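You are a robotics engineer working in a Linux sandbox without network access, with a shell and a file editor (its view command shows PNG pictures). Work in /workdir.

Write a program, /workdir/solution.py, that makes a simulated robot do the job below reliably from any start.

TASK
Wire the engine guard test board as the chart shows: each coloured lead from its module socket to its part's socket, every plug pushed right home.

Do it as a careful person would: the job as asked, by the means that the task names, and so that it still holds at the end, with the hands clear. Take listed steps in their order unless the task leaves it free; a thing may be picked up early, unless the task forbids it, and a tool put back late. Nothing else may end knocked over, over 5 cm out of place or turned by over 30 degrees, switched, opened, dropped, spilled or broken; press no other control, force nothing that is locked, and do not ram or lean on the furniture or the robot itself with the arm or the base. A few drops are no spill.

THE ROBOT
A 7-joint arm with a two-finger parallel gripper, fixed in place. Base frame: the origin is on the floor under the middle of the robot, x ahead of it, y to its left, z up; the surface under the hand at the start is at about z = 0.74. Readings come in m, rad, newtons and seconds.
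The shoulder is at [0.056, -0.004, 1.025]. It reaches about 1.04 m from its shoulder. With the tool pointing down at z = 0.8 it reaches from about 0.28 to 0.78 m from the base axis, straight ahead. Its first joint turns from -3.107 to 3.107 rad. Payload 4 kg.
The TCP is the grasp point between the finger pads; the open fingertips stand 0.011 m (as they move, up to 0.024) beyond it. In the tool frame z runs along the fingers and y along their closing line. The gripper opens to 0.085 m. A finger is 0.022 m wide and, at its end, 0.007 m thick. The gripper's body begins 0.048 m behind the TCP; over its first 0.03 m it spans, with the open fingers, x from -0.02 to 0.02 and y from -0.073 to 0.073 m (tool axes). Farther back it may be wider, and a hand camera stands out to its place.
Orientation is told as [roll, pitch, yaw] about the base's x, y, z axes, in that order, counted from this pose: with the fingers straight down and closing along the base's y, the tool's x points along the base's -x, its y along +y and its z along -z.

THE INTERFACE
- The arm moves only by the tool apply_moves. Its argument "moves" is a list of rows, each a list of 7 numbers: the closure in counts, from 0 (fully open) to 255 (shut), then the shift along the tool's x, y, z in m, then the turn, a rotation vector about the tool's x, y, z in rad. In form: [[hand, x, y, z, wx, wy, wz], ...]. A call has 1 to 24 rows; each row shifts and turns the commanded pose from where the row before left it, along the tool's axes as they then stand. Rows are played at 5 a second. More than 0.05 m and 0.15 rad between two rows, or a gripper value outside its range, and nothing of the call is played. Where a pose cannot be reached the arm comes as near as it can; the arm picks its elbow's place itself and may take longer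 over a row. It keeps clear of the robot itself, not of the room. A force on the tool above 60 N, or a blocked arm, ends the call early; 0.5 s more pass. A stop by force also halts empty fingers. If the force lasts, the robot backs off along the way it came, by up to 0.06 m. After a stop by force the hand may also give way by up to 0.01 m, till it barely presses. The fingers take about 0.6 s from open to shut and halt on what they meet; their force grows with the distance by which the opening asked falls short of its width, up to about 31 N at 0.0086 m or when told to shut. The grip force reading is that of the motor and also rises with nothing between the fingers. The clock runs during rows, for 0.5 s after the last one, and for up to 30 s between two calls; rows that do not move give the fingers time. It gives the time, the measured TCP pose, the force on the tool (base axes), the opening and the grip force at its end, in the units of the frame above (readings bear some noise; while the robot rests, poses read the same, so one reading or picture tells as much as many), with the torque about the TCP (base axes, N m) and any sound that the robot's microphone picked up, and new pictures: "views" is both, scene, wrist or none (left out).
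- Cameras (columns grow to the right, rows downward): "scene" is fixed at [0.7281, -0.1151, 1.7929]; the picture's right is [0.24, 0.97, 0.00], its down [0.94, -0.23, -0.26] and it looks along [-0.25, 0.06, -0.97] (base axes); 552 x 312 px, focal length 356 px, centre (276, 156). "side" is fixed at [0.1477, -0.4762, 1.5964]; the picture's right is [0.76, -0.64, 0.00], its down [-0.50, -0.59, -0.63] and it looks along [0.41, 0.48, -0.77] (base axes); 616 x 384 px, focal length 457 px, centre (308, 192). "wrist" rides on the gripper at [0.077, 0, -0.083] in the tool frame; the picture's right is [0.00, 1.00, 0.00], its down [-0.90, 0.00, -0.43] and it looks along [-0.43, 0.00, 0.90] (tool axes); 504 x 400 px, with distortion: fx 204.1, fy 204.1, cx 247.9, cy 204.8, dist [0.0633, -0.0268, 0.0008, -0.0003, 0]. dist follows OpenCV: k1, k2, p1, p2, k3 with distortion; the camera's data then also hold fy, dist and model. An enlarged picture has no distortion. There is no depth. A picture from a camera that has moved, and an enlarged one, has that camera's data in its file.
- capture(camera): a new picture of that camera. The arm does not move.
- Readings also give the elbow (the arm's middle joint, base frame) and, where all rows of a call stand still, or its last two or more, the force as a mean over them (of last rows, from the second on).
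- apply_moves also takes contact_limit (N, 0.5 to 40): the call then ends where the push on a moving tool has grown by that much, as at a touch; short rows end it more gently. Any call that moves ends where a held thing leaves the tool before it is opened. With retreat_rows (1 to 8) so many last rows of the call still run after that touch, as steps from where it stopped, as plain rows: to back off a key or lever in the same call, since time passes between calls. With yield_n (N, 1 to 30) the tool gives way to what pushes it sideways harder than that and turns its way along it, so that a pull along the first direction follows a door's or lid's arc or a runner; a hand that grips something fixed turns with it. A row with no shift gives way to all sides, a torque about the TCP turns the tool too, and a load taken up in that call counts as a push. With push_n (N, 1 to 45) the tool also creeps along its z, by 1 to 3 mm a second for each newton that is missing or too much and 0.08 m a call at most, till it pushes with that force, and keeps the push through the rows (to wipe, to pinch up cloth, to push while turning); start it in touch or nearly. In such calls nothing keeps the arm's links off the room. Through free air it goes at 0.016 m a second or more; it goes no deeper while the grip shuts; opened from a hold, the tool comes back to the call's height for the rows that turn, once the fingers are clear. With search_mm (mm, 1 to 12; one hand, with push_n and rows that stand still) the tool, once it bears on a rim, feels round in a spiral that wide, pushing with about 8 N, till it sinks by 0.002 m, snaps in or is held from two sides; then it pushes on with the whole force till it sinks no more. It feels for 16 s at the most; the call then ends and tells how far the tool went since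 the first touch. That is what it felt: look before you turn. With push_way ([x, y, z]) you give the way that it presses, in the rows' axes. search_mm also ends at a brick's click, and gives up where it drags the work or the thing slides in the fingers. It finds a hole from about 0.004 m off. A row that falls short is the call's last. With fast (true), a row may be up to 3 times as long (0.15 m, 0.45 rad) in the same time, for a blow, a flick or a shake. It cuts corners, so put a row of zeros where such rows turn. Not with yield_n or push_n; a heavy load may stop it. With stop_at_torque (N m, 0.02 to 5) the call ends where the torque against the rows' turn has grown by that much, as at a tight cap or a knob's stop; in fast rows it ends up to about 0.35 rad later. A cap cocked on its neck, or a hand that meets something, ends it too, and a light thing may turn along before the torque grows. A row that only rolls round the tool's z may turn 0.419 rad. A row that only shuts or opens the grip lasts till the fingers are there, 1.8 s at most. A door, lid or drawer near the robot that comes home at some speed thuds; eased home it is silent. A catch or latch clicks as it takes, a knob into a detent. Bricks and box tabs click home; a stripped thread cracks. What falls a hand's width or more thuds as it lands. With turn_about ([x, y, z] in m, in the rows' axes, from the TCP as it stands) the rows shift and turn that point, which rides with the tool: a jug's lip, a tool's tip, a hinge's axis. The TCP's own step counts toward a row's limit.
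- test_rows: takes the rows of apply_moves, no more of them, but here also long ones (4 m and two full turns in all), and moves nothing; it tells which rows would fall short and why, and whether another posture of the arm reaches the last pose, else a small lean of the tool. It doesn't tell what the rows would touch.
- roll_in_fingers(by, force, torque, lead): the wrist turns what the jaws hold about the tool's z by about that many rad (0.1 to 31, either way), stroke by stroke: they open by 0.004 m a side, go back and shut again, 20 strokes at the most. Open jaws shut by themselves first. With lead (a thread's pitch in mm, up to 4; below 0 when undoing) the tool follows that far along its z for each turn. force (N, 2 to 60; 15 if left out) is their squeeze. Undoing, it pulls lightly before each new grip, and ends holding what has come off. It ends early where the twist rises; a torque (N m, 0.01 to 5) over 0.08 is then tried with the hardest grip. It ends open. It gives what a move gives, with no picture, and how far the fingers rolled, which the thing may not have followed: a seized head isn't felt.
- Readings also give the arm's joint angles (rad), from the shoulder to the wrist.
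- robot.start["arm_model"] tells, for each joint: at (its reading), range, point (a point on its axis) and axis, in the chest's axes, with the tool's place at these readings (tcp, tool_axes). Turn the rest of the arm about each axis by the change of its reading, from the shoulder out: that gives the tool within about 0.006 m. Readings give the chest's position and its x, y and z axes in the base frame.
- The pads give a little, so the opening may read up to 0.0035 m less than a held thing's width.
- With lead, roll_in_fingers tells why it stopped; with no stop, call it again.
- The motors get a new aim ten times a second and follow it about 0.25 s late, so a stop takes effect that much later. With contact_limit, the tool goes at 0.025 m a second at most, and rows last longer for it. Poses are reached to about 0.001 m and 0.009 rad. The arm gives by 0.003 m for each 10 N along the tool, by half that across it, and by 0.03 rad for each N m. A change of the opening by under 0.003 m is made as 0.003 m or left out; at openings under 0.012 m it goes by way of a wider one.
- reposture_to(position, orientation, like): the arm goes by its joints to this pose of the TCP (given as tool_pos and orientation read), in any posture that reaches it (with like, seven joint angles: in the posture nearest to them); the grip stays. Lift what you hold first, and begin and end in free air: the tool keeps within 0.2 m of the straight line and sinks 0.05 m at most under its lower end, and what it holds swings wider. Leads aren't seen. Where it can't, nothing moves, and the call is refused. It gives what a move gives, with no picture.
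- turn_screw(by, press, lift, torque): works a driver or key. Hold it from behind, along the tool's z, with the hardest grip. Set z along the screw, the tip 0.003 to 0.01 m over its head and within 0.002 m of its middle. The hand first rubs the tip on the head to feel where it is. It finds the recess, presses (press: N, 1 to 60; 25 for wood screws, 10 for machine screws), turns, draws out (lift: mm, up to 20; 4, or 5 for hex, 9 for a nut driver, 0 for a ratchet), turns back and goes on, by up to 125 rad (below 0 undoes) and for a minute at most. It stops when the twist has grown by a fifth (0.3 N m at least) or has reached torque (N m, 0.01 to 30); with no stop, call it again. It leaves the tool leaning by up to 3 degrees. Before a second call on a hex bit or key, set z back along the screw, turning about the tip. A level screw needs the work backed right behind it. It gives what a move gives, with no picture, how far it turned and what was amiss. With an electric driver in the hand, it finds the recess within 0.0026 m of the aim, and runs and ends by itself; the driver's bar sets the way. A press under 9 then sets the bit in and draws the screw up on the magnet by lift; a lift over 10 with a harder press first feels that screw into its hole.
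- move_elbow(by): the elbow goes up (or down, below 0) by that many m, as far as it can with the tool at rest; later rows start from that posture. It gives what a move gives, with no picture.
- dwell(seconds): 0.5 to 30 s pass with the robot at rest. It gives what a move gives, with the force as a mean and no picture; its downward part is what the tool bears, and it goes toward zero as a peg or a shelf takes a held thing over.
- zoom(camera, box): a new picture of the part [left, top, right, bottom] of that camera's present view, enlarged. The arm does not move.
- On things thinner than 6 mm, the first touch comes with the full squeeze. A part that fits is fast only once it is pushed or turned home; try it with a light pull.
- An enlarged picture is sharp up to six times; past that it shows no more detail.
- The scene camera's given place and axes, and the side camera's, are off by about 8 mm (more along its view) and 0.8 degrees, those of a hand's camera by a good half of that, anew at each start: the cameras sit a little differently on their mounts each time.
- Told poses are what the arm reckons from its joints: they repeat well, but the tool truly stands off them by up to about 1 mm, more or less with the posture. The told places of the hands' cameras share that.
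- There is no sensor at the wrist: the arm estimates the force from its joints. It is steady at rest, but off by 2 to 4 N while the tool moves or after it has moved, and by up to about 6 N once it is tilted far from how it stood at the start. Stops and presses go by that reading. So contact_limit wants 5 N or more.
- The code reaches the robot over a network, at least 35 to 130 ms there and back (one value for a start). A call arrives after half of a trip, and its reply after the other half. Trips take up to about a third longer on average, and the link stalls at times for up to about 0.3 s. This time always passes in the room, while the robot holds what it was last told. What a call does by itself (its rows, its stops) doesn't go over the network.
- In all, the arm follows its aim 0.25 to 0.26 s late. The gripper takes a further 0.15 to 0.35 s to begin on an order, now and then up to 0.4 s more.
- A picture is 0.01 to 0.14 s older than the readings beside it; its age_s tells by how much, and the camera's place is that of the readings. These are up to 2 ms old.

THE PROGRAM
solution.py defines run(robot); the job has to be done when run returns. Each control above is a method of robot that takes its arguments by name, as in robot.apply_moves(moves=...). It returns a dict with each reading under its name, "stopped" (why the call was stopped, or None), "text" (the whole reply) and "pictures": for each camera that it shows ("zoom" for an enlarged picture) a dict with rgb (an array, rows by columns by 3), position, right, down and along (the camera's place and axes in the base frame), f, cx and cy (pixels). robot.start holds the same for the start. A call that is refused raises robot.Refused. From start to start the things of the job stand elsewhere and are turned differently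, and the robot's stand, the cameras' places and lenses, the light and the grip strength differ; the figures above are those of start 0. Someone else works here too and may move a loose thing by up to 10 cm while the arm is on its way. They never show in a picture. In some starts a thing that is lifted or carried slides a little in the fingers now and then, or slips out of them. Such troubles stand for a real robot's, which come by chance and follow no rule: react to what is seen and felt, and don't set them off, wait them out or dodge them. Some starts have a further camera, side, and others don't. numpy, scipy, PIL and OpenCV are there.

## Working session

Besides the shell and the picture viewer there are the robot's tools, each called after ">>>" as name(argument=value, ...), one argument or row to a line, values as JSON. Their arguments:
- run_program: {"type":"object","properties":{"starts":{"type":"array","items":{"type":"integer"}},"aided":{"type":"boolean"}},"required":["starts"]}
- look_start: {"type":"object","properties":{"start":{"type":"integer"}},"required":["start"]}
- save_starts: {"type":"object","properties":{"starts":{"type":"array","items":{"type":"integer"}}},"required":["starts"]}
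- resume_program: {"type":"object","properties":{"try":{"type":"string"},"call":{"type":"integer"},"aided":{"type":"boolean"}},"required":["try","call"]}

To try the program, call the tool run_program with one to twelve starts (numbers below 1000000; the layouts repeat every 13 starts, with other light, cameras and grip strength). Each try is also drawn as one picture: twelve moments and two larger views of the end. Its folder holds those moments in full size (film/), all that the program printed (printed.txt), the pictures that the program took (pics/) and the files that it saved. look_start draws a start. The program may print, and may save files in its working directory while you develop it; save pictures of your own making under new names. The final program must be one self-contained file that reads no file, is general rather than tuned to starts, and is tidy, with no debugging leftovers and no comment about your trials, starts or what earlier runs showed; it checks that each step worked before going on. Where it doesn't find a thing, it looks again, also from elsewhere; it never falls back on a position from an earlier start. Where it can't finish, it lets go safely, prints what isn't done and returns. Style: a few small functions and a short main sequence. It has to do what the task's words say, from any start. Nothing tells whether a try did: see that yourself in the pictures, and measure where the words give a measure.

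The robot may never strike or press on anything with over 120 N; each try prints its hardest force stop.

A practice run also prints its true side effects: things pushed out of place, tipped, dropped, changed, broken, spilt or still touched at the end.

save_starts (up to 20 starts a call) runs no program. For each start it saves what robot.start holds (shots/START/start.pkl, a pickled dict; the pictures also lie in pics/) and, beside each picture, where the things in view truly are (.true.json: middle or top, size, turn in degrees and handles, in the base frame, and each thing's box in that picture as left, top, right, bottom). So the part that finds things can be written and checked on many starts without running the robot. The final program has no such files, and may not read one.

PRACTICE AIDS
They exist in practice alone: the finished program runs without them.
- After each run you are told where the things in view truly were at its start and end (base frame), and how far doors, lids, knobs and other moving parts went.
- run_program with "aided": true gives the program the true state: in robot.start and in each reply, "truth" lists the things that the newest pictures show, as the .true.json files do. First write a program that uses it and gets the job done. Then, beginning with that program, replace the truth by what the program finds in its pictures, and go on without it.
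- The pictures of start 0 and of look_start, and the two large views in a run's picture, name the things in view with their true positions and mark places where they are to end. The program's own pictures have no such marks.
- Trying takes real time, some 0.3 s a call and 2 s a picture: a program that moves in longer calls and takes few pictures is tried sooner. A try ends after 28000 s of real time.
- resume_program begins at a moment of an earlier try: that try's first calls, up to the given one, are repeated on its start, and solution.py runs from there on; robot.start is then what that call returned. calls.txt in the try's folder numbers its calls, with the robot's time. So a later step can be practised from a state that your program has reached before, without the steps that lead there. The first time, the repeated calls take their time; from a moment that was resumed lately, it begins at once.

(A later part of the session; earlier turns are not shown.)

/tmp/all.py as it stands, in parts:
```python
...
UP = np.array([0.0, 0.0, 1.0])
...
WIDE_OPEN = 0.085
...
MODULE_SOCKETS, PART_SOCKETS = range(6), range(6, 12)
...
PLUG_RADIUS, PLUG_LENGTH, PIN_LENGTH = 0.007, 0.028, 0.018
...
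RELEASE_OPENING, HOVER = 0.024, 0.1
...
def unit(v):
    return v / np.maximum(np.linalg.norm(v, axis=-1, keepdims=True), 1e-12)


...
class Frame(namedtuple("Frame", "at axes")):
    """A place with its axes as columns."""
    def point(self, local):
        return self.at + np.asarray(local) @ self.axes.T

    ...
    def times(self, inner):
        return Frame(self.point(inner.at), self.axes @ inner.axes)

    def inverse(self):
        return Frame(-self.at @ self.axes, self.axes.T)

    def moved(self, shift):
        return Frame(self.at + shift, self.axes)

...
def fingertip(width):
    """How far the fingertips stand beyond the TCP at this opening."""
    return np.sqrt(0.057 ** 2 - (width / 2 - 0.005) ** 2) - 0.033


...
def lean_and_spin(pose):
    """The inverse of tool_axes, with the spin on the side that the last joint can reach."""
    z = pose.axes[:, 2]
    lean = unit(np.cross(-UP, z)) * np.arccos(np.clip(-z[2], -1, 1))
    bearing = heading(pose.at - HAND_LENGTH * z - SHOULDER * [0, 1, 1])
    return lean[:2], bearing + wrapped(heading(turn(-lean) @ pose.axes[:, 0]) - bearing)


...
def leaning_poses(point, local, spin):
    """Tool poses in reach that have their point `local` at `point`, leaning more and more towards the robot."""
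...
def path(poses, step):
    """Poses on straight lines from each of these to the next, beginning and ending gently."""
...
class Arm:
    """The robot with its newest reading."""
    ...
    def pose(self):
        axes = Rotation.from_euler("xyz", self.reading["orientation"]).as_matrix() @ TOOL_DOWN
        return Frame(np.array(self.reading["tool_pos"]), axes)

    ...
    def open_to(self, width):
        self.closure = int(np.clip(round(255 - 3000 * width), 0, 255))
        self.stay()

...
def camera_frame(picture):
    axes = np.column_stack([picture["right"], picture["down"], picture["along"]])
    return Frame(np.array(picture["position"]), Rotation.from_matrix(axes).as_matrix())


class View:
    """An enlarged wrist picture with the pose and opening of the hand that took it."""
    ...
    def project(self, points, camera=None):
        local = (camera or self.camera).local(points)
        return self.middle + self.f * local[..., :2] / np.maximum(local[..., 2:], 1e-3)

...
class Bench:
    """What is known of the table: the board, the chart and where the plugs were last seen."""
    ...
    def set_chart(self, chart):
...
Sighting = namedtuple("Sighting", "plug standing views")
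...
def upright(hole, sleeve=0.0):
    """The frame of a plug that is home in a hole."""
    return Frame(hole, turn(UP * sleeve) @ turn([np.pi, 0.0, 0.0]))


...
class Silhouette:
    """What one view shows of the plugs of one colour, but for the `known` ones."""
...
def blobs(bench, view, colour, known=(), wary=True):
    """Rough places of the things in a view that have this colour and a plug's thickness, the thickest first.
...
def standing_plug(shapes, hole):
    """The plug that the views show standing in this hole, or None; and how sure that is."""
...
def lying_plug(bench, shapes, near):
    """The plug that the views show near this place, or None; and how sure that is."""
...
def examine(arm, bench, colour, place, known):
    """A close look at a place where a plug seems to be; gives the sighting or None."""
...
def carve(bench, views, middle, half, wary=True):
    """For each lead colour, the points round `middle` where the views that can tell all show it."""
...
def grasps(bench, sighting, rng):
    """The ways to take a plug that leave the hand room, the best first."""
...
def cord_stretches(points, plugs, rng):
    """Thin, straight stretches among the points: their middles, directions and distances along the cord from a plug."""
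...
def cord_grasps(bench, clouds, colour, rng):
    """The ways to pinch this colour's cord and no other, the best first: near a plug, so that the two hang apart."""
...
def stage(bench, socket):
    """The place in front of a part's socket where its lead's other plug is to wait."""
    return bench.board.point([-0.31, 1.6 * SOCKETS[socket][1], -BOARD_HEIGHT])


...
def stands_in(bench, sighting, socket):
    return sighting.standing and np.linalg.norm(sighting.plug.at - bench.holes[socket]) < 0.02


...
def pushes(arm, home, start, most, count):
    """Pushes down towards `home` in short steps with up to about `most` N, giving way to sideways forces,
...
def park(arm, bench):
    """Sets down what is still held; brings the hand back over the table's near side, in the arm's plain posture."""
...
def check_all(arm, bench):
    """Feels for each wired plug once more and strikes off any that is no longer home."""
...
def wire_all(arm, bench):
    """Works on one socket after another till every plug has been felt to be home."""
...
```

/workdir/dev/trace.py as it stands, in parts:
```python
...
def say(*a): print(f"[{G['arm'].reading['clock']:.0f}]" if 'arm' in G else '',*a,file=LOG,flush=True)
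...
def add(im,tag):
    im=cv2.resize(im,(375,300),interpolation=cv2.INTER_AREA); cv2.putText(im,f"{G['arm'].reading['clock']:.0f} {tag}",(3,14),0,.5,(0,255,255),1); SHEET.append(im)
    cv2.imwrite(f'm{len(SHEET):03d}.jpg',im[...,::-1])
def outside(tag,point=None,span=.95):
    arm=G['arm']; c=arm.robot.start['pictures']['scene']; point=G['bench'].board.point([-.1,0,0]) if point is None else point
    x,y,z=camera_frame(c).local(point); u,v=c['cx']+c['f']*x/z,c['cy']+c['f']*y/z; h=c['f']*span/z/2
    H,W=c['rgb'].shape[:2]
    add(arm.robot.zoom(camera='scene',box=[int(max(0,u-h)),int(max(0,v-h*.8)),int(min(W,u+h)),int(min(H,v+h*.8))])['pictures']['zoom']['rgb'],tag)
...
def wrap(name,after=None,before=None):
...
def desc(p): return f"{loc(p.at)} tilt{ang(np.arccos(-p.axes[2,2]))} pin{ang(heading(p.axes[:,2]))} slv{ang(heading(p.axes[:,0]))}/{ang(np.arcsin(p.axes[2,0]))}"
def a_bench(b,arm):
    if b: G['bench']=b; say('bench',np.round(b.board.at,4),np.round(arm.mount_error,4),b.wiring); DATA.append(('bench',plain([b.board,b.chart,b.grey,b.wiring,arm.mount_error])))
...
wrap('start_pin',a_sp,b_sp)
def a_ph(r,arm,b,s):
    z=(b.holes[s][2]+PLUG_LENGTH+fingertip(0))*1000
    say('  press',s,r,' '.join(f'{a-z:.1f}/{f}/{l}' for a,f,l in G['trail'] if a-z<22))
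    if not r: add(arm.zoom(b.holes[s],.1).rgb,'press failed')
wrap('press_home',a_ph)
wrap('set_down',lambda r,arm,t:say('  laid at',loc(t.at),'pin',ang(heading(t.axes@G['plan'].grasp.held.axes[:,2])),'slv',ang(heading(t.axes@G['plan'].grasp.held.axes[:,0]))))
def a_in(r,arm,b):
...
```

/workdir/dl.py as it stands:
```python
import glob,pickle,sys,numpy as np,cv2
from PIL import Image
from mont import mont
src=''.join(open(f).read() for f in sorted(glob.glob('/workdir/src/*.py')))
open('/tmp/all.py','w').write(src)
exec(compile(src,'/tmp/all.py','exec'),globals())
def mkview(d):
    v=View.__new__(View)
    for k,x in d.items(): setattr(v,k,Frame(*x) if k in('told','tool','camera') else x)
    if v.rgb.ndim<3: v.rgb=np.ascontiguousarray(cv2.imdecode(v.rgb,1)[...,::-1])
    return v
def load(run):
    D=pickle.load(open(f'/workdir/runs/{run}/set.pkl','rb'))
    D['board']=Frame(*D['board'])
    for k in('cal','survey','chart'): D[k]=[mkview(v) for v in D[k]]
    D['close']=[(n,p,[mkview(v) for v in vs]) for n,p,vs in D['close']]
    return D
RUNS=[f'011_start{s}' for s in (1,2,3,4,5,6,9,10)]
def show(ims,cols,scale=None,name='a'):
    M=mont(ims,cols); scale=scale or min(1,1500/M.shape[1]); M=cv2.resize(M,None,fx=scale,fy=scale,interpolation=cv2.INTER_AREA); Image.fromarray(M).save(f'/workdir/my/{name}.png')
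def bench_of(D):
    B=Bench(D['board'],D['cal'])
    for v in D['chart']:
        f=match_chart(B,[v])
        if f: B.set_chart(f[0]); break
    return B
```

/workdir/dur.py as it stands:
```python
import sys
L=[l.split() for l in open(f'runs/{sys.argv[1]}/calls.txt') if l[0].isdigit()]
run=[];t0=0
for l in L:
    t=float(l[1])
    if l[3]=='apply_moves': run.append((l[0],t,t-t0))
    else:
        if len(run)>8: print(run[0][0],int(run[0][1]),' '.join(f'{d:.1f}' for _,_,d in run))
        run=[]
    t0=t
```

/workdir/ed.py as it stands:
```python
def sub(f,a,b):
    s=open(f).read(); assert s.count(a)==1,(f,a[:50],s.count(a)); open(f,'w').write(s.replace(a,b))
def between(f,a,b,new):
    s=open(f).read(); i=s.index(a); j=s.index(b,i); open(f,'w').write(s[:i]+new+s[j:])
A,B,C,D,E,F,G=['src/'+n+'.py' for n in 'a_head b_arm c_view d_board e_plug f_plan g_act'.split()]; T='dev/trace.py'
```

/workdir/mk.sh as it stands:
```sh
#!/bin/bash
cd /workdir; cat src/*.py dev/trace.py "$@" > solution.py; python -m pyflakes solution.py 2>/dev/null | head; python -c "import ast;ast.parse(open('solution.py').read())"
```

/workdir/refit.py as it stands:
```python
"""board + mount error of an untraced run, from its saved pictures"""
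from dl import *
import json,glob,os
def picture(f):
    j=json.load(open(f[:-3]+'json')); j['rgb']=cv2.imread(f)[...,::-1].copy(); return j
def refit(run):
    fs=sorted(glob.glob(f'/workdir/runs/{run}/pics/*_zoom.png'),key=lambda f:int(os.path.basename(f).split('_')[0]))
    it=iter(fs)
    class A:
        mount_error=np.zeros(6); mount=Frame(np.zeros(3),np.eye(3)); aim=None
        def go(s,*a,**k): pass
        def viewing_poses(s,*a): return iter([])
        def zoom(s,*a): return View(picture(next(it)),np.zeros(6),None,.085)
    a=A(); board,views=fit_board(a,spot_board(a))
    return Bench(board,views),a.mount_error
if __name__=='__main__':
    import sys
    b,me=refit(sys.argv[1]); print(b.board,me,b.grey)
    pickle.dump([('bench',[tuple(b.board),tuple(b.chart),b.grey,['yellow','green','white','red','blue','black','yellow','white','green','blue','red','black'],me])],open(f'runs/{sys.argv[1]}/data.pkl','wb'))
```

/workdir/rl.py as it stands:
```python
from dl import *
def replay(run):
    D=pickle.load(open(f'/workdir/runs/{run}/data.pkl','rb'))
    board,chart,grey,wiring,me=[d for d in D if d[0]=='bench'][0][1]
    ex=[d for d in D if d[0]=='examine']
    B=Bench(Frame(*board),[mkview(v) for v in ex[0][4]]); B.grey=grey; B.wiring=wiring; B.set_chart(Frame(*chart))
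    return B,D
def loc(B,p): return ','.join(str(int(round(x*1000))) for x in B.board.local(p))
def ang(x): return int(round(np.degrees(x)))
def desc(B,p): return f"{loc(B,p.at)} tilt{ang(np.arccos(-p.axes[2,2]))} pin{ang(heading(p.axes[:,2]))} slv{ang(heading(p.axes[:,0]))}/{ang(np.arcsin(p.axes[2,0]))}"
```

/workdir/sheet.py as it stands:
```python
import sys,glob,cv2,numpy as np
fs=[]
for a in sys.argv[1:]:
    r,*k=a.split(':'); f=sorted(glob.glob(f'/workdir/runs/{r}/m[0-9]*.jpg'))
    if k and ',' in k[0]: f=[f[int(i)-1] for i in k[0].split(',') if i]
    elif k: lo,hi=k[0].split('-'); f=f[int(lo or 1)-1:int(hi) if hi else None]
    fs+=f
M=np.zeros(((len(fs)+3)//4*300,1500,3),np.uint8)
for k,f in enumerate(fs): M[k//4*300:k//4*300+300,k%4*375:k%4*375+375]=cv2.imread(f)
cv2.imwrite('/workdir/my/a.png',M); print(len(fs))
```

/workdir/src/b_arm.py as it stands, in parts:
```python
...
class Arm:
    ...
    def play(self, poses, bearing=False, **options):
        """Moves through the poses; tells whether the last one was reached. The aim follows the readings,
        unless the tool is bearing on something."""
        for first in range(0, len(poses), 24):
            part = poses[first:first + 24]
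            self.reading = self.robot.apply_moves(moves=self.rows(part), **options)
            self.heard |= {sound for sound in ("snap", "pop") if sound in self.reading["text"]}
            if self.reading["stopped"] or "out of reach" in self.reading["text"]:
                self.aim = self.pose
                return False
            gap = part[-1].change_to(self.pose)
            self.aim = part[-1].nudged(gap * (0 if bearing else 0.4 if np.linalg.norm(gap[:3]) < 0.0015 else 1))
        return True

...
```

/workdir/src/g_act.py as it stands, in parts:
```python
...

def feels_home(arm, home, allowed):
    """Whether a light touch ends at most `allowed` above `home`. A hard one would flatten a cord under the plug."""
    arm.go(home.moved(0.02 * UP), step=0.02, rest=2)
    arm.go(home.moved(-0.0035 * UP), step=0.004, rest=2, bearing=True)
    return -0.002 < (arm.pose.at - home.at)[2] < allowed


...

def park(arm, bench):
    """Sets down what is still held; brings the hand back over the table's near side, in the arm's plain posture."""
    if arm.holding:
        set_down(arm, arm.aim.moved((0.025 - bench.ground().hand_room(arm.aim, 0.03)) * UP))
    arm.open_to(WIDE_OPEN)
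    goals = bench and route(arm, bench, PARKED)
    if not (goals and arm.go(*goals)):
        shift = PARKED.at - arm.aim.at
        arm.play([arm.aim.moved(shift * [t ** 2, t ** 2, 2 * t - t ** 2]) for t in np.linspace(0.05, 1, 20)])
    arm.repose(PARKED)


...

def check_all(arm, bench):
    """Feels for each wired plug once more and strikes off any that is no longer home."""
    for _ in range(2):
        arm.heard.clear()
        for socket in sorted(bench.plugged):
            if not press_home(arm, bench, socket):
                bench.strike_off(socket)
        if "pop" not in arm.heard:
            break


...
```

View /workdir/my/a.png

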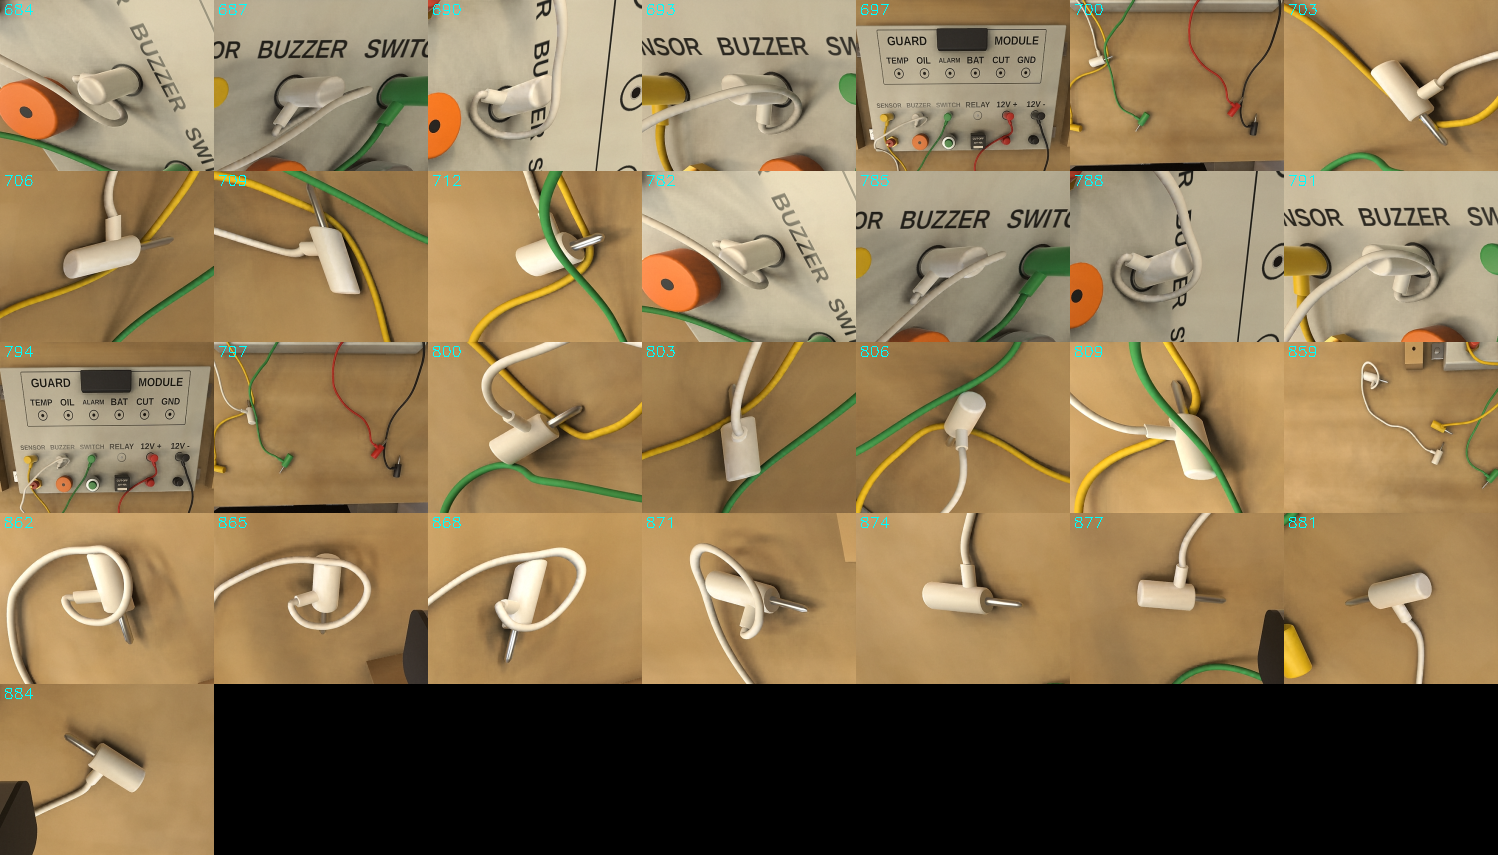

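```bash
cd /workdir && export OMP_NUM_THREADS=1 && python dur.py 032_start86 | sed -n '8,30p' | cut -c1-330; cat > un.py <<'E'
"""views of an untraced run"""
from refit import *
from rl import loc,desc
_st=pickle.load(open('/workdir/shots/0/start.pkl','rb'))
class _R: start=_st
TOLD=Arm(_R).told_mount
def views_of(run,nums,me):
    out=[]
    for n in nums:
        p=picture(f'/workdir/runs/{run}/pics/{n:03d}_zoom.png'); out.append(View(p,me,camera_frame(p).times(TOLD.inverse()),.085))
    return out
E
cat > t_u.py <<'E'
from un import *
for run,sets in (('032_start86',[(1101,1104,1107,1110),(1741,1744,1747,1750)]),('032_start89',[(684,687,690,693),(782,785,788,791)])):
    B,me=refit(run)
    for s in sets:
        vs=views_of(run,s,me); p,sure=standing_plug([Silhouette(B,v,'white') for v in vs],B.holes[7])
        print(run,s,p and np.round(1000*(p.at-B.holes[7]),2),sure)
E
python t_u.py
grep -h -A3 "push_in True" runs/031_*/log.txt | grep "press .* True" | python -c "
import sys,numpy as np
r=[]
for l in sys.stdin:
    t=[[float(y) for y in x.split('/')] for x in l.split() if x.count('/')==2]
    r.append((t[1][0],t[-3][0],t[-1][0],t[1][1],t[-1][1]))
    if t[1][0]-t[-3][0]>.5: print(l.strip())
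r=np.array(r); print(len(r)); print(np.round(np.percentile(r,[0,5,50,95,100],axis=0),1))
"
```

```text
545 945 5.3 2.2 1.4 2.3 2.2 1.5 2.0 1.9 5.4 1.3 9.6 3.6 2.1 3.4 2.5 1.4 1.9 1.8
600 1048 5.4 1.5 1.8 2.1 2.2 1.5 2.0 1.9 5.4 0.9 9.6 5.4 1.1 2.4 3.2 1.9 2.0 1.1 1.2 1.1 1.2 1.1 1.4 1.5 1.2 1.1 1.2 1.7 1.4 1.9 2.5 1.3 2.0 2.7 1.2 1.1 1.2 1.5 2.6 2.3 1.8
678 1176 5.4 0.7 1.8 2.3 2.4 1.5 2.0 1.9 5.4 0.7 9.6 5.3 2.2 3.3 2.4 1.3 2.0 2.1
733 1283 3.4 1.5 2.2 2.3 2.1 1.8 1.9 2.0 1.7
779 1352 4.8 1.3 2.2 2.1 1.4 1.9 2.0 1.9 1.8
824 1421 5.5 0.7 1.8 2.4 2.3 1.3 1.9 2.0 5.4 1.3 3.0 0.9
878 1512 5.4 0.7 1.8 2.1 2.4 1.5 1.4 1.9 2.0 1.5
925 1575 2.6 1.9 2.2 2.1 1.4 1.9 2.0 2.1 2.6 1.0
980 1666 5.4 0.9 1.6 2.2 2.1 1.6 1.9 2.0 5.3 9.6 5.1 2.4 4.0 2.2 1.9 1.3 1.2 1.9 1.2 1.1 2.0 1.1 1.2 1.9 1.2 1.1 1.2 1.9 1.2 1.1 1.2 1.1 1.2 1.3 1.6 1.1 1.2 1.1 1.2 1.7 1.4 1.9 2.2 1.4 1.9 2.8 1.1 1.2 1.5 2.6 2.3 1.8
1068 1820 4.1 1.8 2.3 2.2 1.5 2.0 2.0 3.3 9.6 3.4 2.3 3.3 2.0 1.9 1.2 1.1 1.2 1.3 1.1 1.4 1.5 1.2 1.1 1.2 1.7 1.4 1.9 1.0 1.3 2.0 2.7 1.2 1.1 1.1 2.6 2.3 1.4 0.9 2.0 2.5 2.4 1.7 1.0 2.0 2.5 2.3 1.4 0.9 2.0 2.5 2.4 1.3 1.0 2.0 2.5 2.4 1.3 1.0 1.9 2.6 2.3 1.8
1154 1976 3.5 2.0 2.1 2.5 2.4 2.3 1.8 1.9 1.8
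1187 2030 4.5 1.8 2.4 2.3 1.4 1.9 2.0 4.7 2.1 2.4 2.2 1.9 1.6
1227 2100 4.7 1.5 2.4 2.1 1.6 1.9 2.0 13.9 2.1 2.0 1.9 1.2 1.1 1.2 1.1 1.2 1.4 1.5 1.2 1.1 1.2 1.1 1.8 1.3 2.0 2.1 1.4 1.9 2.7 1.2 1.2 1.1 1.1 1.6 2.5 2.4 1.8
1290 2218 5.4 1.6 2.3 2.2 1.5 2.0 1.9 13.5 3.0 2.0 2.0 1.9 1.2 1.1 1.2 1.1 1.2 1.2 1.4 1.5 1.2 1.1 1.2 1.1 1.2 2.0 1.3 1.9 2.4 1.3 2.0 2.7 1.2 1.1 1.2 1.1 1.6 2.5 2.4 1.8
1355 2337 3.4 1.7 2.4 2.2 1.3 2.0 1.9 3.6 2.1 2.4 1.3 2.0 1.7
1393 2404 3.5 1.6 2.3 2.2 1.5 2.0 1.9 3.7 2.1 2.4 1.4 1.9 1.6
1430 2464 5.4 1.3 1.6 2.3 2.4 1.3 2.0 1.9 14.6 2.2 1.9 2.0 1.1 1.2 1.1 1.2 1.2 1.3 1.5 1.2 1.1 1.4 1.3 2.0 2.5 1.4 1.9 2.8 1.2 1.1 1.1 1.2 1.6 2.5 2.4 1.7
1490 2579 3.0 1.7 2.2 2.3 1.4 1.8 1.9 2.0 1.7
1523 2635 5.2 1.7 2.5 2.3 1.6 2.0 2.0 3.9 2.1 2.4 1.5 2.0 1.9
1561 2699 4.5 1.4 2.3 2.4 1.3 2.0 1.9 12.6 1.0 2.1 2.0 1.9 1.2 1.1 1.2 1.1 1.2 1.2 1.7 1.6 1.1 1.2 1.1 1.2 1.7 1.4 1.9 2.2 1.5 2.0 2.7 1.2 1.1 1.2 1.1 1.6 2.5 2.4 1.7
1625 2810 5.3 0.8 1.4 2.4 2.1 1.4 1.9 2.0 15.8 2.2 1.9 2.0 1.1 1.2 1.1 1.2 1.2 1.3 1.6 1.1 1.1 1.2 1.1 1.8 1.3 2.0 2.3 1.4 1.9 2.8 1.1 1.2 1.1 1.2 1.5 2.6 2.3 1.6
1699 2945 3.8 1.3 2.2 2.1 1.4 1.3 2.1 1.9 2.0 1.0 1.9 2.6 2.3 1.4 0.9 2.0 2.5 2.4 1.7 1.0 1.9 2.6 2.4 1.3 0.9 2.0 2.5 2.4 1.4 0.9 1.9 2.6 2.4 2.3 1.0 1.9 2.6 2.3 1.7 1.0 2.0 2.5 2.4 1.3 1.0 1.9 2.6 2.3 1.4 0.9 2.0 2.5 2.4 1.3 1.0 1.9 2.6 2.4 1.7
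032_start86 (1101, 1104, 1107, 1110) [-0.01  0.03  0.04] 0.5998198724446191
032_start86 (1741, 1744, 1747, 1750) [-0.03 -0.05  0.22] 0.6385679812208482
032_start89 (684, 687, 690, 693) [-0.02  0.04 -0.3 ] 0.7691452306664301
032_start89 (782, 785, 788, 791) [ 0.02  0.03 -0.17] 0.757326130757574
[920]   press 10 True 19.9/0/2 1.1/11/2 -0.1/14/1 -0.2/18/2 -0.2/21/2 -0.1/26/2 20.0/0/1 -0.0/5/1
[1852]   press 3 True 19.8/-1/4 0.9/12/3 0.2/14/3 0.2/17/3 0.1/21/4 19.5/0/2 0.2/7/2
[2155]   press 0 True 19.5/-1/1 0.6/10/3 -0.0/14/3 -0.0/17/2 -0.0/20/2 -0.0/24/4 20.1/-1/3 0.2/6/0
[1894]   press 5 True 19.3/4/1 1.5/14/4 1.4/19/4 1.4/22/5 1.0/25/4 0.3/27/3 20.3/2/1 0.4/10/1
[366]   press 6 True 19.9/-1/2 0.4/9/3 0.3/13/3 -0.3/15/4 -0.4/19/4 -0.4/23/5 20.2/-1/2 -0.3/6/2
[852]   press 9 True 19.7/1/1 1.4/14/3 0.6/17/4 -0.1/21/3 -0.1/25/4 20.5/1/1 -0.1/6/1
[955]   press 9 True 20.0/2/3 1.2/15/3 0.1/19/3 0.1/23/3 0.0/28/3 19.8/-1/2 0.1/9/1
[1742]   press 5 True 19.2/2/2 1.3/13/3 0.0/15/3 0.0/18/4 0.0/22/3 -0.1/25/3 20.0/0/1 -0.2/9/2
[2149]   press 2 True 19.6/0/2 1.3/11/2 -0.2/14/2 -0.2/17/2 -0.2/20/2 -0.2/25/3 19.7/-3/2 0.1/6/4
[215]   press 8 True 19.8/0/3 0.3/10/2 0.3/15/3 -0.2/17/3 -0.2/21/4 -0.3/26/5 19.8/-1/2 -0.3/5/2
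[1053]   press 9 True 20.3/-1/2 0.8/11/4 -0.1/12/2 -0.1/17/3 -0.1/21/2 -0.2/25/2 20.0/0/1 -0.3/6/3
[1004]   press 7 True 19.1/0/2 0.3/9/1 -0.6/10/1 -0.6/13/1 -0.6/17/1 -0.6/20/2 -0.7/25/3 20.1/-3/2 -0.4/5/3
[1320]   press 9 True 19.9/1/1 0.7/11/1 -0.4/13/2 -0.4/16/3 -0.5/20/3 -0.5/23/3 20.5/-3/1 -0.5/3/3
144
[[-0.7 -0.7 -0.8  5.   3. ]
 [-0.5 -0.6 -0.6  7.2  4. ]
 [-0.1 -0.2 -0.2 11.   6. ]
 [ 0.8  0.1  0.2 15.   9. ]
 [ 1.5  0.3  0.4 16.  10. ]]
```

```bash
cd /workdir && export OMP_NUM_THREADS=1 && cp -r src /tmp/src032 && cat > e3.py <<'E'
from ed import *
sub(B,'''        for first in range(0, len(poses), 24):
            part = poses[first:first + 24]
''','''        while poses:
            poses = path([self.aim, poses[0]], 0.048)[:-1] + poses
            part, poses = poses[:24], poses[24:]
''')
between(G,'def feels_home','def park','''def felt_height(arm, bench, socket, press):
    """How far the plug in a socket stands proud to a light touch of the shut fingers, if asked after a firm press.
    The press itself tells too little, as it flattens a cord under the plug."""
    top, tips = bench.holes[socket] + PLUG_LENGTH * UP, fingertip(0.0) * UP
    home = next(itertools.chain(leaning_poses(top, tips, lean_and_spin(arm.aim)[1]), leaning_poses(top, tips, 0.0)))
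    arm.go(home.moved(0.07 * UP))
    arm.open_to(0.0)
    arm.go(home.moved(0.02 * UP), step=0.02, rest=2)
    if press:
        for gap, force in pushes(arm, home, -0.006, 47, 18):
            if gap < -0.002 or arm.reading["stopped"] or (force > 22 and not 0.003 < gap < 0.008):
                break
        arm.go(home.moved(0.02 * UP), step=0.02, rest=2)
    arm.go(home.moved(-0.0035 * UP), step=0.004, rest=2, bearing=True)
    height = (arm.pose.at - home.at)[2]
    arm.go(home.moved(HOVER * UP), step=0.02)
    return height


def seen_height(arm, bench, socket):
    """How far the plug in a socket stands proud in close views; not a number where they don't show it."""
    park(arm, bench)
    sighting = examine(arm, bench, bench.wiring[socket], bench.holes[socket] + PLUG_LENGTH / 2 * UP, [])
    park(arm, bench)
    return (sighting.plug.at - bench.holes[socket])[2] if sighting and stands_in(bench, sighting, socket) else np.nan


def press_home(arm, bench, socket):
    """Presses on the plug in a socket, unless it was home before and still is; tells whether it is home.
    Where it feels a little high, a look tells whether that is only a cord that lies on it."""
    known = socket in bench.plugged
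    for press in (False, True):
        felt = felt_height(arm, bench, socket, press)
        if 0.0008 < felt < 0.0045:
            seen = seen_height(arm, bench, socket)
            if seen < 0.0005 or (known and not seen > 0.0012):
                return True
        elif -0.002 < felt <= 0.0008 and (press or known):
            return True
    return False


''')
sub(G,'''                check_all(arm, bench)
        park(arm, bench)
''','''                check_all(arm, bench)
        with contextlib.suppress(arm.robot.Refused):
            park(arm, bench)
''')
between(T,'def a_ph','wrap(\'set_down\'','''def a_fh(r,arm,b,s,press):
    z=(b.holes[s][2]+PLUG_LENGTH+fingertip(0))*1000
    if press or not -.002<r<.0008: say('   felt',s,f'{r*1000:.1f}',' '.join(f'{a-z:.1f}/{f}/{l}' for a,f,l in G['trail'] if a-z<18))
wrap('felt_height',a_fh)
wrap('seen_height',lambda r,arm,b,s:(say('   seen',s,f'{r*1000:.1f}'),[add(v.rgb,f'seen {r*1000:.1f}') for v in G['views'][1:3]]))
def a_ph(r,arm,b,s):
    say('  press',s,r)
    if not r: add(arm.zoom(b.holes[s],.1).rgb,'press failed')
wrap('press_home',a_ph)
''')
E
python e3.py; python refit.py 032_start87; grep -h "press .* True" runs/031_*/log.txt | awk 'NF==6' | python -c "
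import sys,numpy as np
r=np.array([float(l.split()[-1].split('/')[0]) for l in sys.stdin]); print(len(r),np.sort(r)[-14:])"
```

```text
Frame(at=array([ 0.61062126, -0.06016812,  0.77071236]), axes=array([[ 0.99999933,  0.00115326,  0.        ],
       [-0.00115326,  0.99999933,  0.        ],
       [ 0.        ,  0.        ,  1.        ]])) [-0.00171151  0.003582    0.00677783  0.00670418 -0.00186513  0.00126976] [172.67578 159.63965 140.53125]
230 [0.2 0.2 0.3 0.3 0.4 0.4 1.9 1.9 2.  2.  2.1 2.1 2.2 2.3]
```

```bash
cd /workdir && cat > mkres.py <<'E'
"""mkres.py RUN plugged : header for a resumed untraced run -> dev/res0.py"""
import sys,pickle,numpy as np
board,chart,grey,wiring,me=[d for d in pickle.load(open(f'runs/{sys.argv[1]}/data.pkl','rb')) if d[0]=='bench'][0][1]
L=lambda a:'np.array(%r)'%np.asarray(a).tolist()
open('dev/res0.py','w').write(f'''
def resumed(robot):
    robot.start=dict(robot.start); robot.start['pictures']={{**robot.capture(camera='wrist')['pictures'],**robot.capture(camera='scene')['pictures']}}
    arm=Arm(robot); arm.mount_error={L(me)}; arm.closure=255 if arm.width<.02 else 0
    import warnings; warnings.simplefilter('ignore')
    b=Bench(Frame({L(board[0])},{L(board[1])}),[arm.zoom(arm.pose.at,.3)]); b.grey={L(grey)}; b.wiring={wiring}; b.set_chart(Frame({L(chart[0])},{L(chart[1])}))
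    a_bench(b,arm)
    for s in [{sys.argv[2]}]: b.plugged[s]=upright(b.holes[s])
    for s in PART_SOCKETS: b.last_seen[b.wiring[s]]=[stage(b,s)]
    return arm,b
def both(tag):
    arm=G['arm']; add(arm.robot.capture(camera='wrist')['pictures']['wrist']['rgb'],tag); outside(tag,arm.pose.at,.35)
''')
E
python mkres.py 032_start87 8,6,7,11,10,9,2,4,3; cat > dev/res.py <<'E'
def _run(robot):
    global MOST_STEPS
    arm,b=resumed(robot); both('held'); arm.open_to(.03); both('open')
    arm.go(arm.aim.moved(0.07 * UP), step=0.02); both('up'); say(arm.force)
    arm.open_to(WIDE_OPEN); both('wide'); park(arm,b); both('parked')
    MOST_STEPS=2; wire_all(arm,b); both('end')
E
./mk.sh dev/res0.py dev/res.py
```

```text
(no output)
```

>>> resume_program(
  try="032_start87",
  call=1362,
)

```text
start 87: the program ran to its end; ended at 2769 s after 279 calls; force stops 0; side effects: none; picture: runs/033_start87/film.png
truly, at the start (base frame, m): green test lead middle [0.477, 0.113, 0.777]; green test plug middle [0.426, 0.105, 0.746], turned -83.0 degrees; green test plug middle [0.549, 0.133, 0.746], turned 108.0 degrees; black test lead middle [0.597, 0.217, 0.761]; black test plug middle [0.608, 0.142, 0.747], turned 64.0 degrees; black test plug middle [0.631, 0.177, 0.77], turned 90.0 degrees; blue test lead middle [0.735, 0.155, 0.774]; blue test plug middle [0.67, 0.138, 0.752], turned 79.0 degrees; blue test plug middle [0.748, 0.253, 0.747], turned -85.0 degrees; yellow test lead middle [0.425, -0.216, 0.744]; yellow test plug middle [0.373, -0.233, 0.746], turned -136.0 degrees; yellow test plug middle [0.408, -0.157, 0.748], turned 75.0 degrees; red test lead middle [0.61, -0.376, 0.752]; red test plug middle [0.589, -0.297, 0.77], turned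 -90.0 degrees; red test plug middle [0.631, -0.297, 0.77], turned -90.0 degrees; white test lead middle [0.729, -0.324, 0.766]
truly, at the end (base frame, m): green test lead middle [0.423, -0.022, 0.771]; green test plug middle [0.306, 0.007, 0.747], turned -71.0 degrees; green test plug middle [0.546, -0.03, 0.775], turned 157.0 degrees; black test lead middle [0.493, -0.182, 0.771]; black test plug middle [0.421, -0.218, 0.746], turned -174.0 degrees; black test plug middle [0.62, -0.175, 0.775], turned 180.0 degrees; blue test lead middle [0.573, -0.142, 0.785]; blue test plug middle [0.62, -0.129, 0.775], turned -175.0 degrees; blue test plug middle [0.545, -0.088, 0.775], turned -177.0 degrees; yellow test lead middle [0.412, 0.159, 0.762]; yellow test plug middle [0.545, 0.082, 0.775], turned 158.0 degrees; yellow test plug middle [0.284, 0.191, 0.748], turned 64.0 degrees; red test lead middle [0.54, -0.131, 0.783]; red test plug middle [0.545, -0.146, 0.775], turned -160.0 degrees; red test plug middle [0.62, -0.083, 0.775], turned -179.0 degrees; white test lead middle [0.557, 0.001, 0.803]
plugged 9 clock 2768.7
```

```bash
cd /workdir && cut -c1-250 runs/033_start87/log.txt; python sheet.py 033_start87:1-20
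```

```text
[2351] bench [ 0.6106 -0.0602  0.7707] [-0.0017  0.0036  0.0068  0.0067 -0.0019  0.0013] ['yellow', 'green', 'white', 'red', 'blue', 'black', 'yellow', 'white', 'green', 'blue', 'red', 'black']
[2355] [ 5.6  1.7 -1.6]
[2360]    !  ['heard: pop'] F [1.7, -1.5, 2.8] w 0.0852
[2369] seen {'yellow': ['-310,224,-30'], 'green': ['-310,45,-30'], 'white': ['-310,134,-30'], 'red': ['-310,-134,-30'], 'blue': ['-310,-45,-30'], 'black': ['-310,-224,-30']} {}
[2369] == socket 5 black call 21
[2373]    !  ['heard: thud'] F [1.2, -1.6, 1.7] w 0.0852
[2387]   examine black -393,-159,-20 4 None
[2413]   examine black -371,-159,-20 4 None
[2433]   examine black -270,-162,-19 4 -265,-175,-24 tilt90 pin9 slv-81/5
[2439]   plan insert  cost-3 at -294,-179,-4 lean35 spin-171 slant-55 open0.03 sleeve180
[2458]   take True 0.0136 
[2474]   carry True 0.0136 14,-135,95
[2486]   start_pin True 25/2/1 14/4/2 13/7/2 9/6/1 7/5/1 6/7/1 5/10/2 5/3/1
[2488]    !  ['heard: snap'] F [-0.6, -1.4, 10.6] w 0.0136
[2491]   push_in True room7.2 5.0/10/1 4.2/13/2 0.2/11/2 0.2/3/1
[2505]    felt 5 0.8 0.8/8/2
[2524]   examine black 15,-115,14 4 15,-115,0 tilt0 pin157 slv-180/0 standing
[2529]    seen 5 -0.3
[2529]   press 5 True
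[2529]   -> HOME
[2529] == inspect
[2541]   press 2 True
[2550]   press 3 True
[2559]   press 4 True
[2568]    felt 5 0.9 0.9/9/1
[2584]   examine black 15,-115,14 4 15,-115,0 tilt0 pin103 slv-180/0 standing
[2590]    seen 5 -0.1
[2590]   press 5 True
[2601]   press 6 True
[2610]   press 7 True
[2619]   press 8 True
[2629]   press 9 True
[2638]   press 10 True
[2647]    felt 11 -3.1 -3.1/3/3
[2660]    felt 11 -3.9 -6.3/2/2 -3.9/3/2
[2660]   press 11 False
[2660] checked 9
[2666] == socket 11 black call 203
[2681]   examine black -60,-140,14 4 None
[2698]   examine black -15,-110,10 4 None
[2713]   examine black -136,-195,-21 4 -137,-200,-24 tilt91 pin-92 slv179/-7
[2732]   cord grasps 18 {'white': 20, 'black': 951}
[2732]   plan lay cord cost-6 at -127,-170,22 lean0 spin35 slant90 open0.024 
[2749]   take True 0.0024 
[2755]   carry True 0.0024 -180,-130,60
[2762]   laid at -180,-130,-4 pin 40 slv 0
[2762]   -> not yet
[2769] end
20
```

View /workdir/my/a.png

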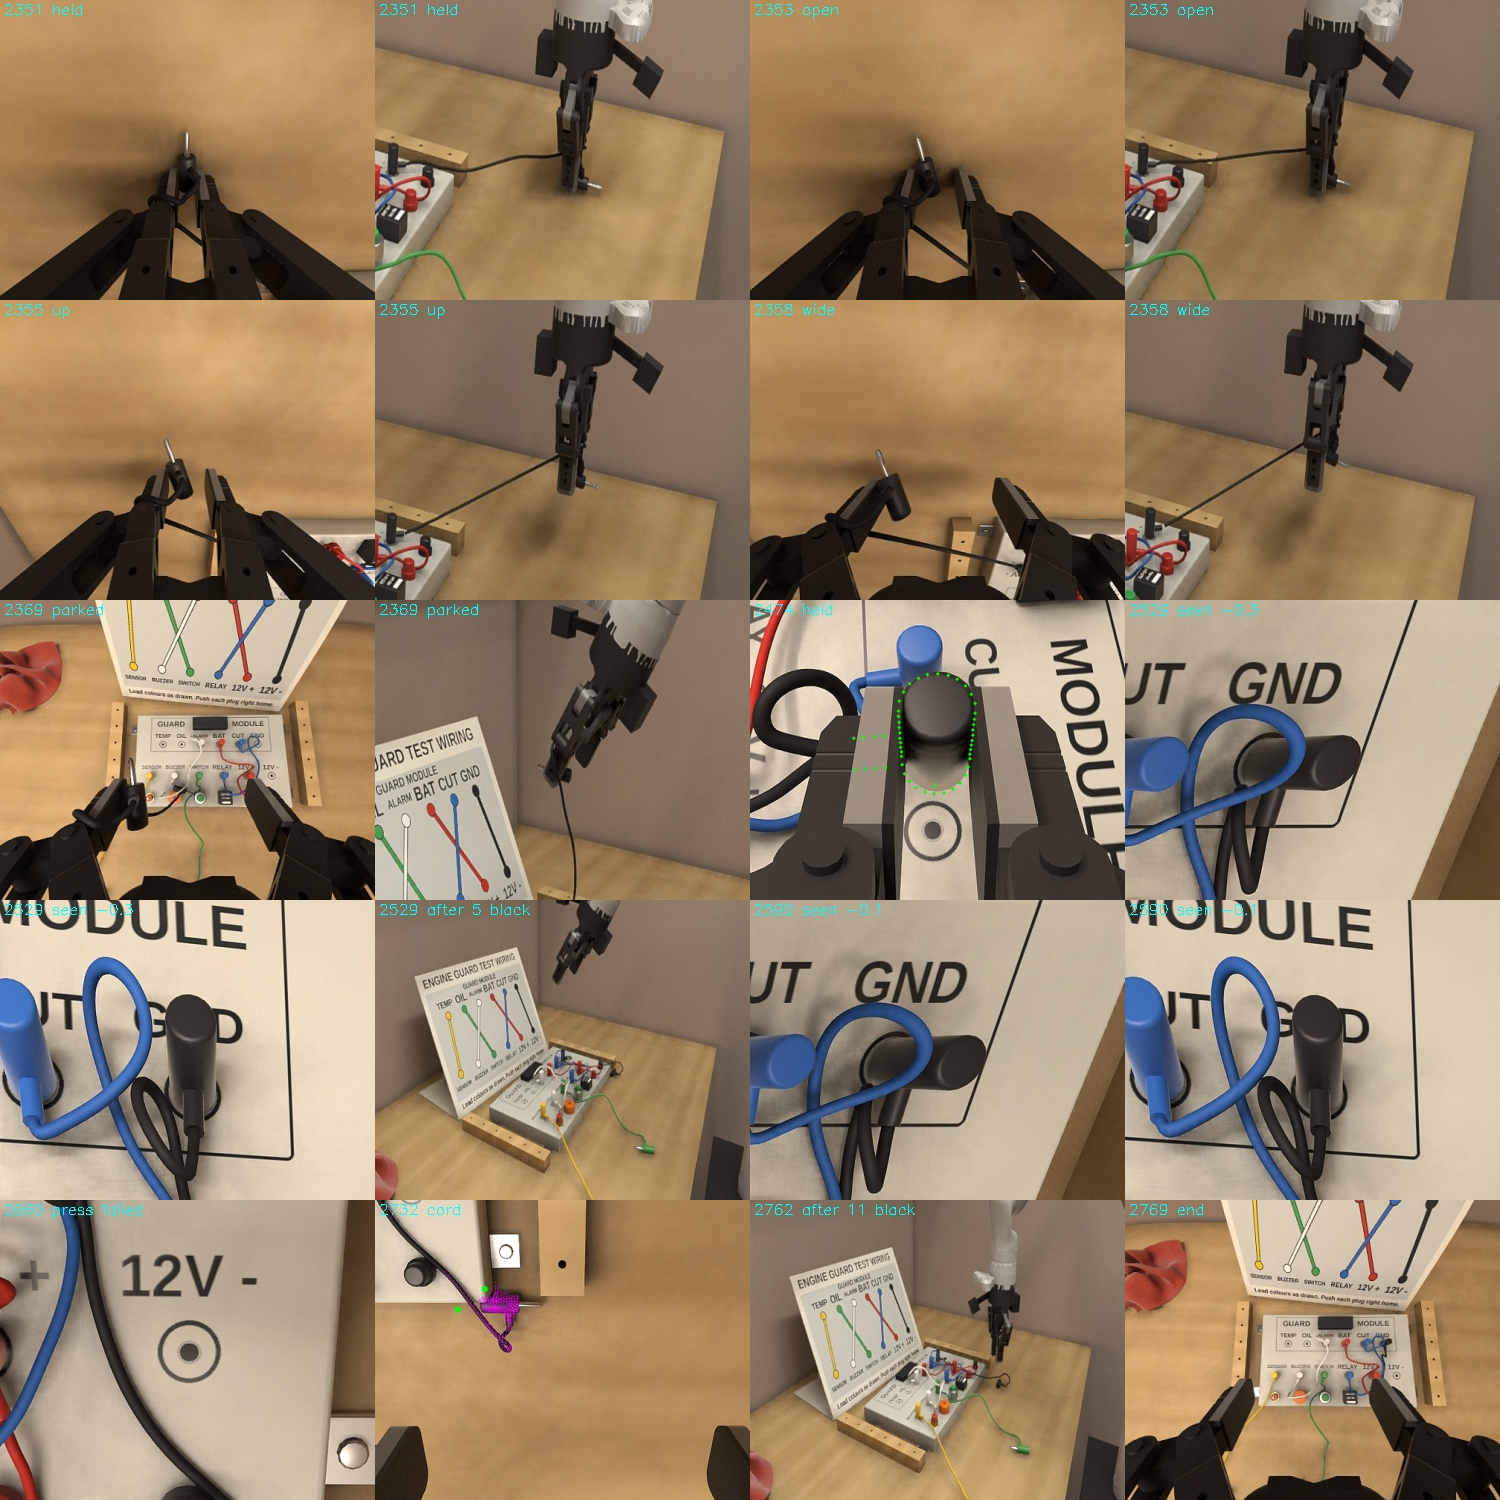

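```bash
cd /workdir && export OMP_NUM_THREADS=1 && cat > t_u2.py <<'E'
from un import *
run='032_start86'
B,me=refit(run); B.wiring=['yellow','green','white','red','blue','black','yellow','white','green','blue','red','black']
for s in range(12):
    if s not in(2,7): B.plugged[s]=upright(B.holes[s])
rng=np.random.default_rng(0)
v=views_of(run,[1837],me)[0]; pl=blobs(B,v,'white'); print([loc(B,p) for p in pl])
vs=views_of(run,(1840,1843,1846,1849),me); p,sure=lying_plug(B,[Silhouette(B,v,'white',list(B.plugged.values())) for v in vs],pl[0]); print(desc(B,p),sure)
S=Sighting(p,False,vs); print('grasps',len(grasps(B,S,rng)))
B.last_seen['white']=[p.at]
v=views_of(run,[1855],me)[0]; print('board',[loc(B,q) for q in blobs(B,v,'white',list(B.plugged.values()),wary=False)])
ims=[]
for nums,out in (((1871,1874,1877,1881),.04),((1884,1887,1890,1893),-.05)):
    vs=views_of(run,nums,me); middle=np.r_[p.at[:2]+out*unit((p.at-B.board.at)[:2]),B.table_z+.04]
    for wary in (True,False):
        cl=carve(B,vs,middle,.1,wary); g=cord_grasps(B,cl,'white',rng)
        print(nums,wary,len(cl['white']),len(list(cord_stretches(cl['white'],[p.at],rng))),len(g),[(round(x.cost),loc(B,x.tool.at),round(x.from_plug,2)) for x in g[:4]])
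        for v in vs[:3]:
            im=v.rgb.copy()
            for q in v.project(cl['white']): cv2.circle(im,(int(q[0]),int(q[1])),0,(255,0,255),-1)
            for x in g[:3]:
                for q in v.project(x.tool.point([[0,y,.024] for y in(-.012,.012)])): cv2.circle(im,(int(q[0]),int(q[1])),4,(0,255,0),-1)
            ims.append(im)
show(ims,3,.8)
E
python t_u2.py
```

```text
['-145,127,-21', '-142,111,-21']
-146,134,-22 tilt92 pin112 slv-113/87 0.5470147708453694
grasps 0
board ['-146,132,-20']
(1871, 1874, 1877, 1881) True 924 2 0 []
(1871, 1874, 1877, 1881) False 1123 0 0 []
(1884, 1887, 1890, 1893) True 1785 0 0 []
(1884, 1887, 1890, 1893) False 3011 0 0 []
```

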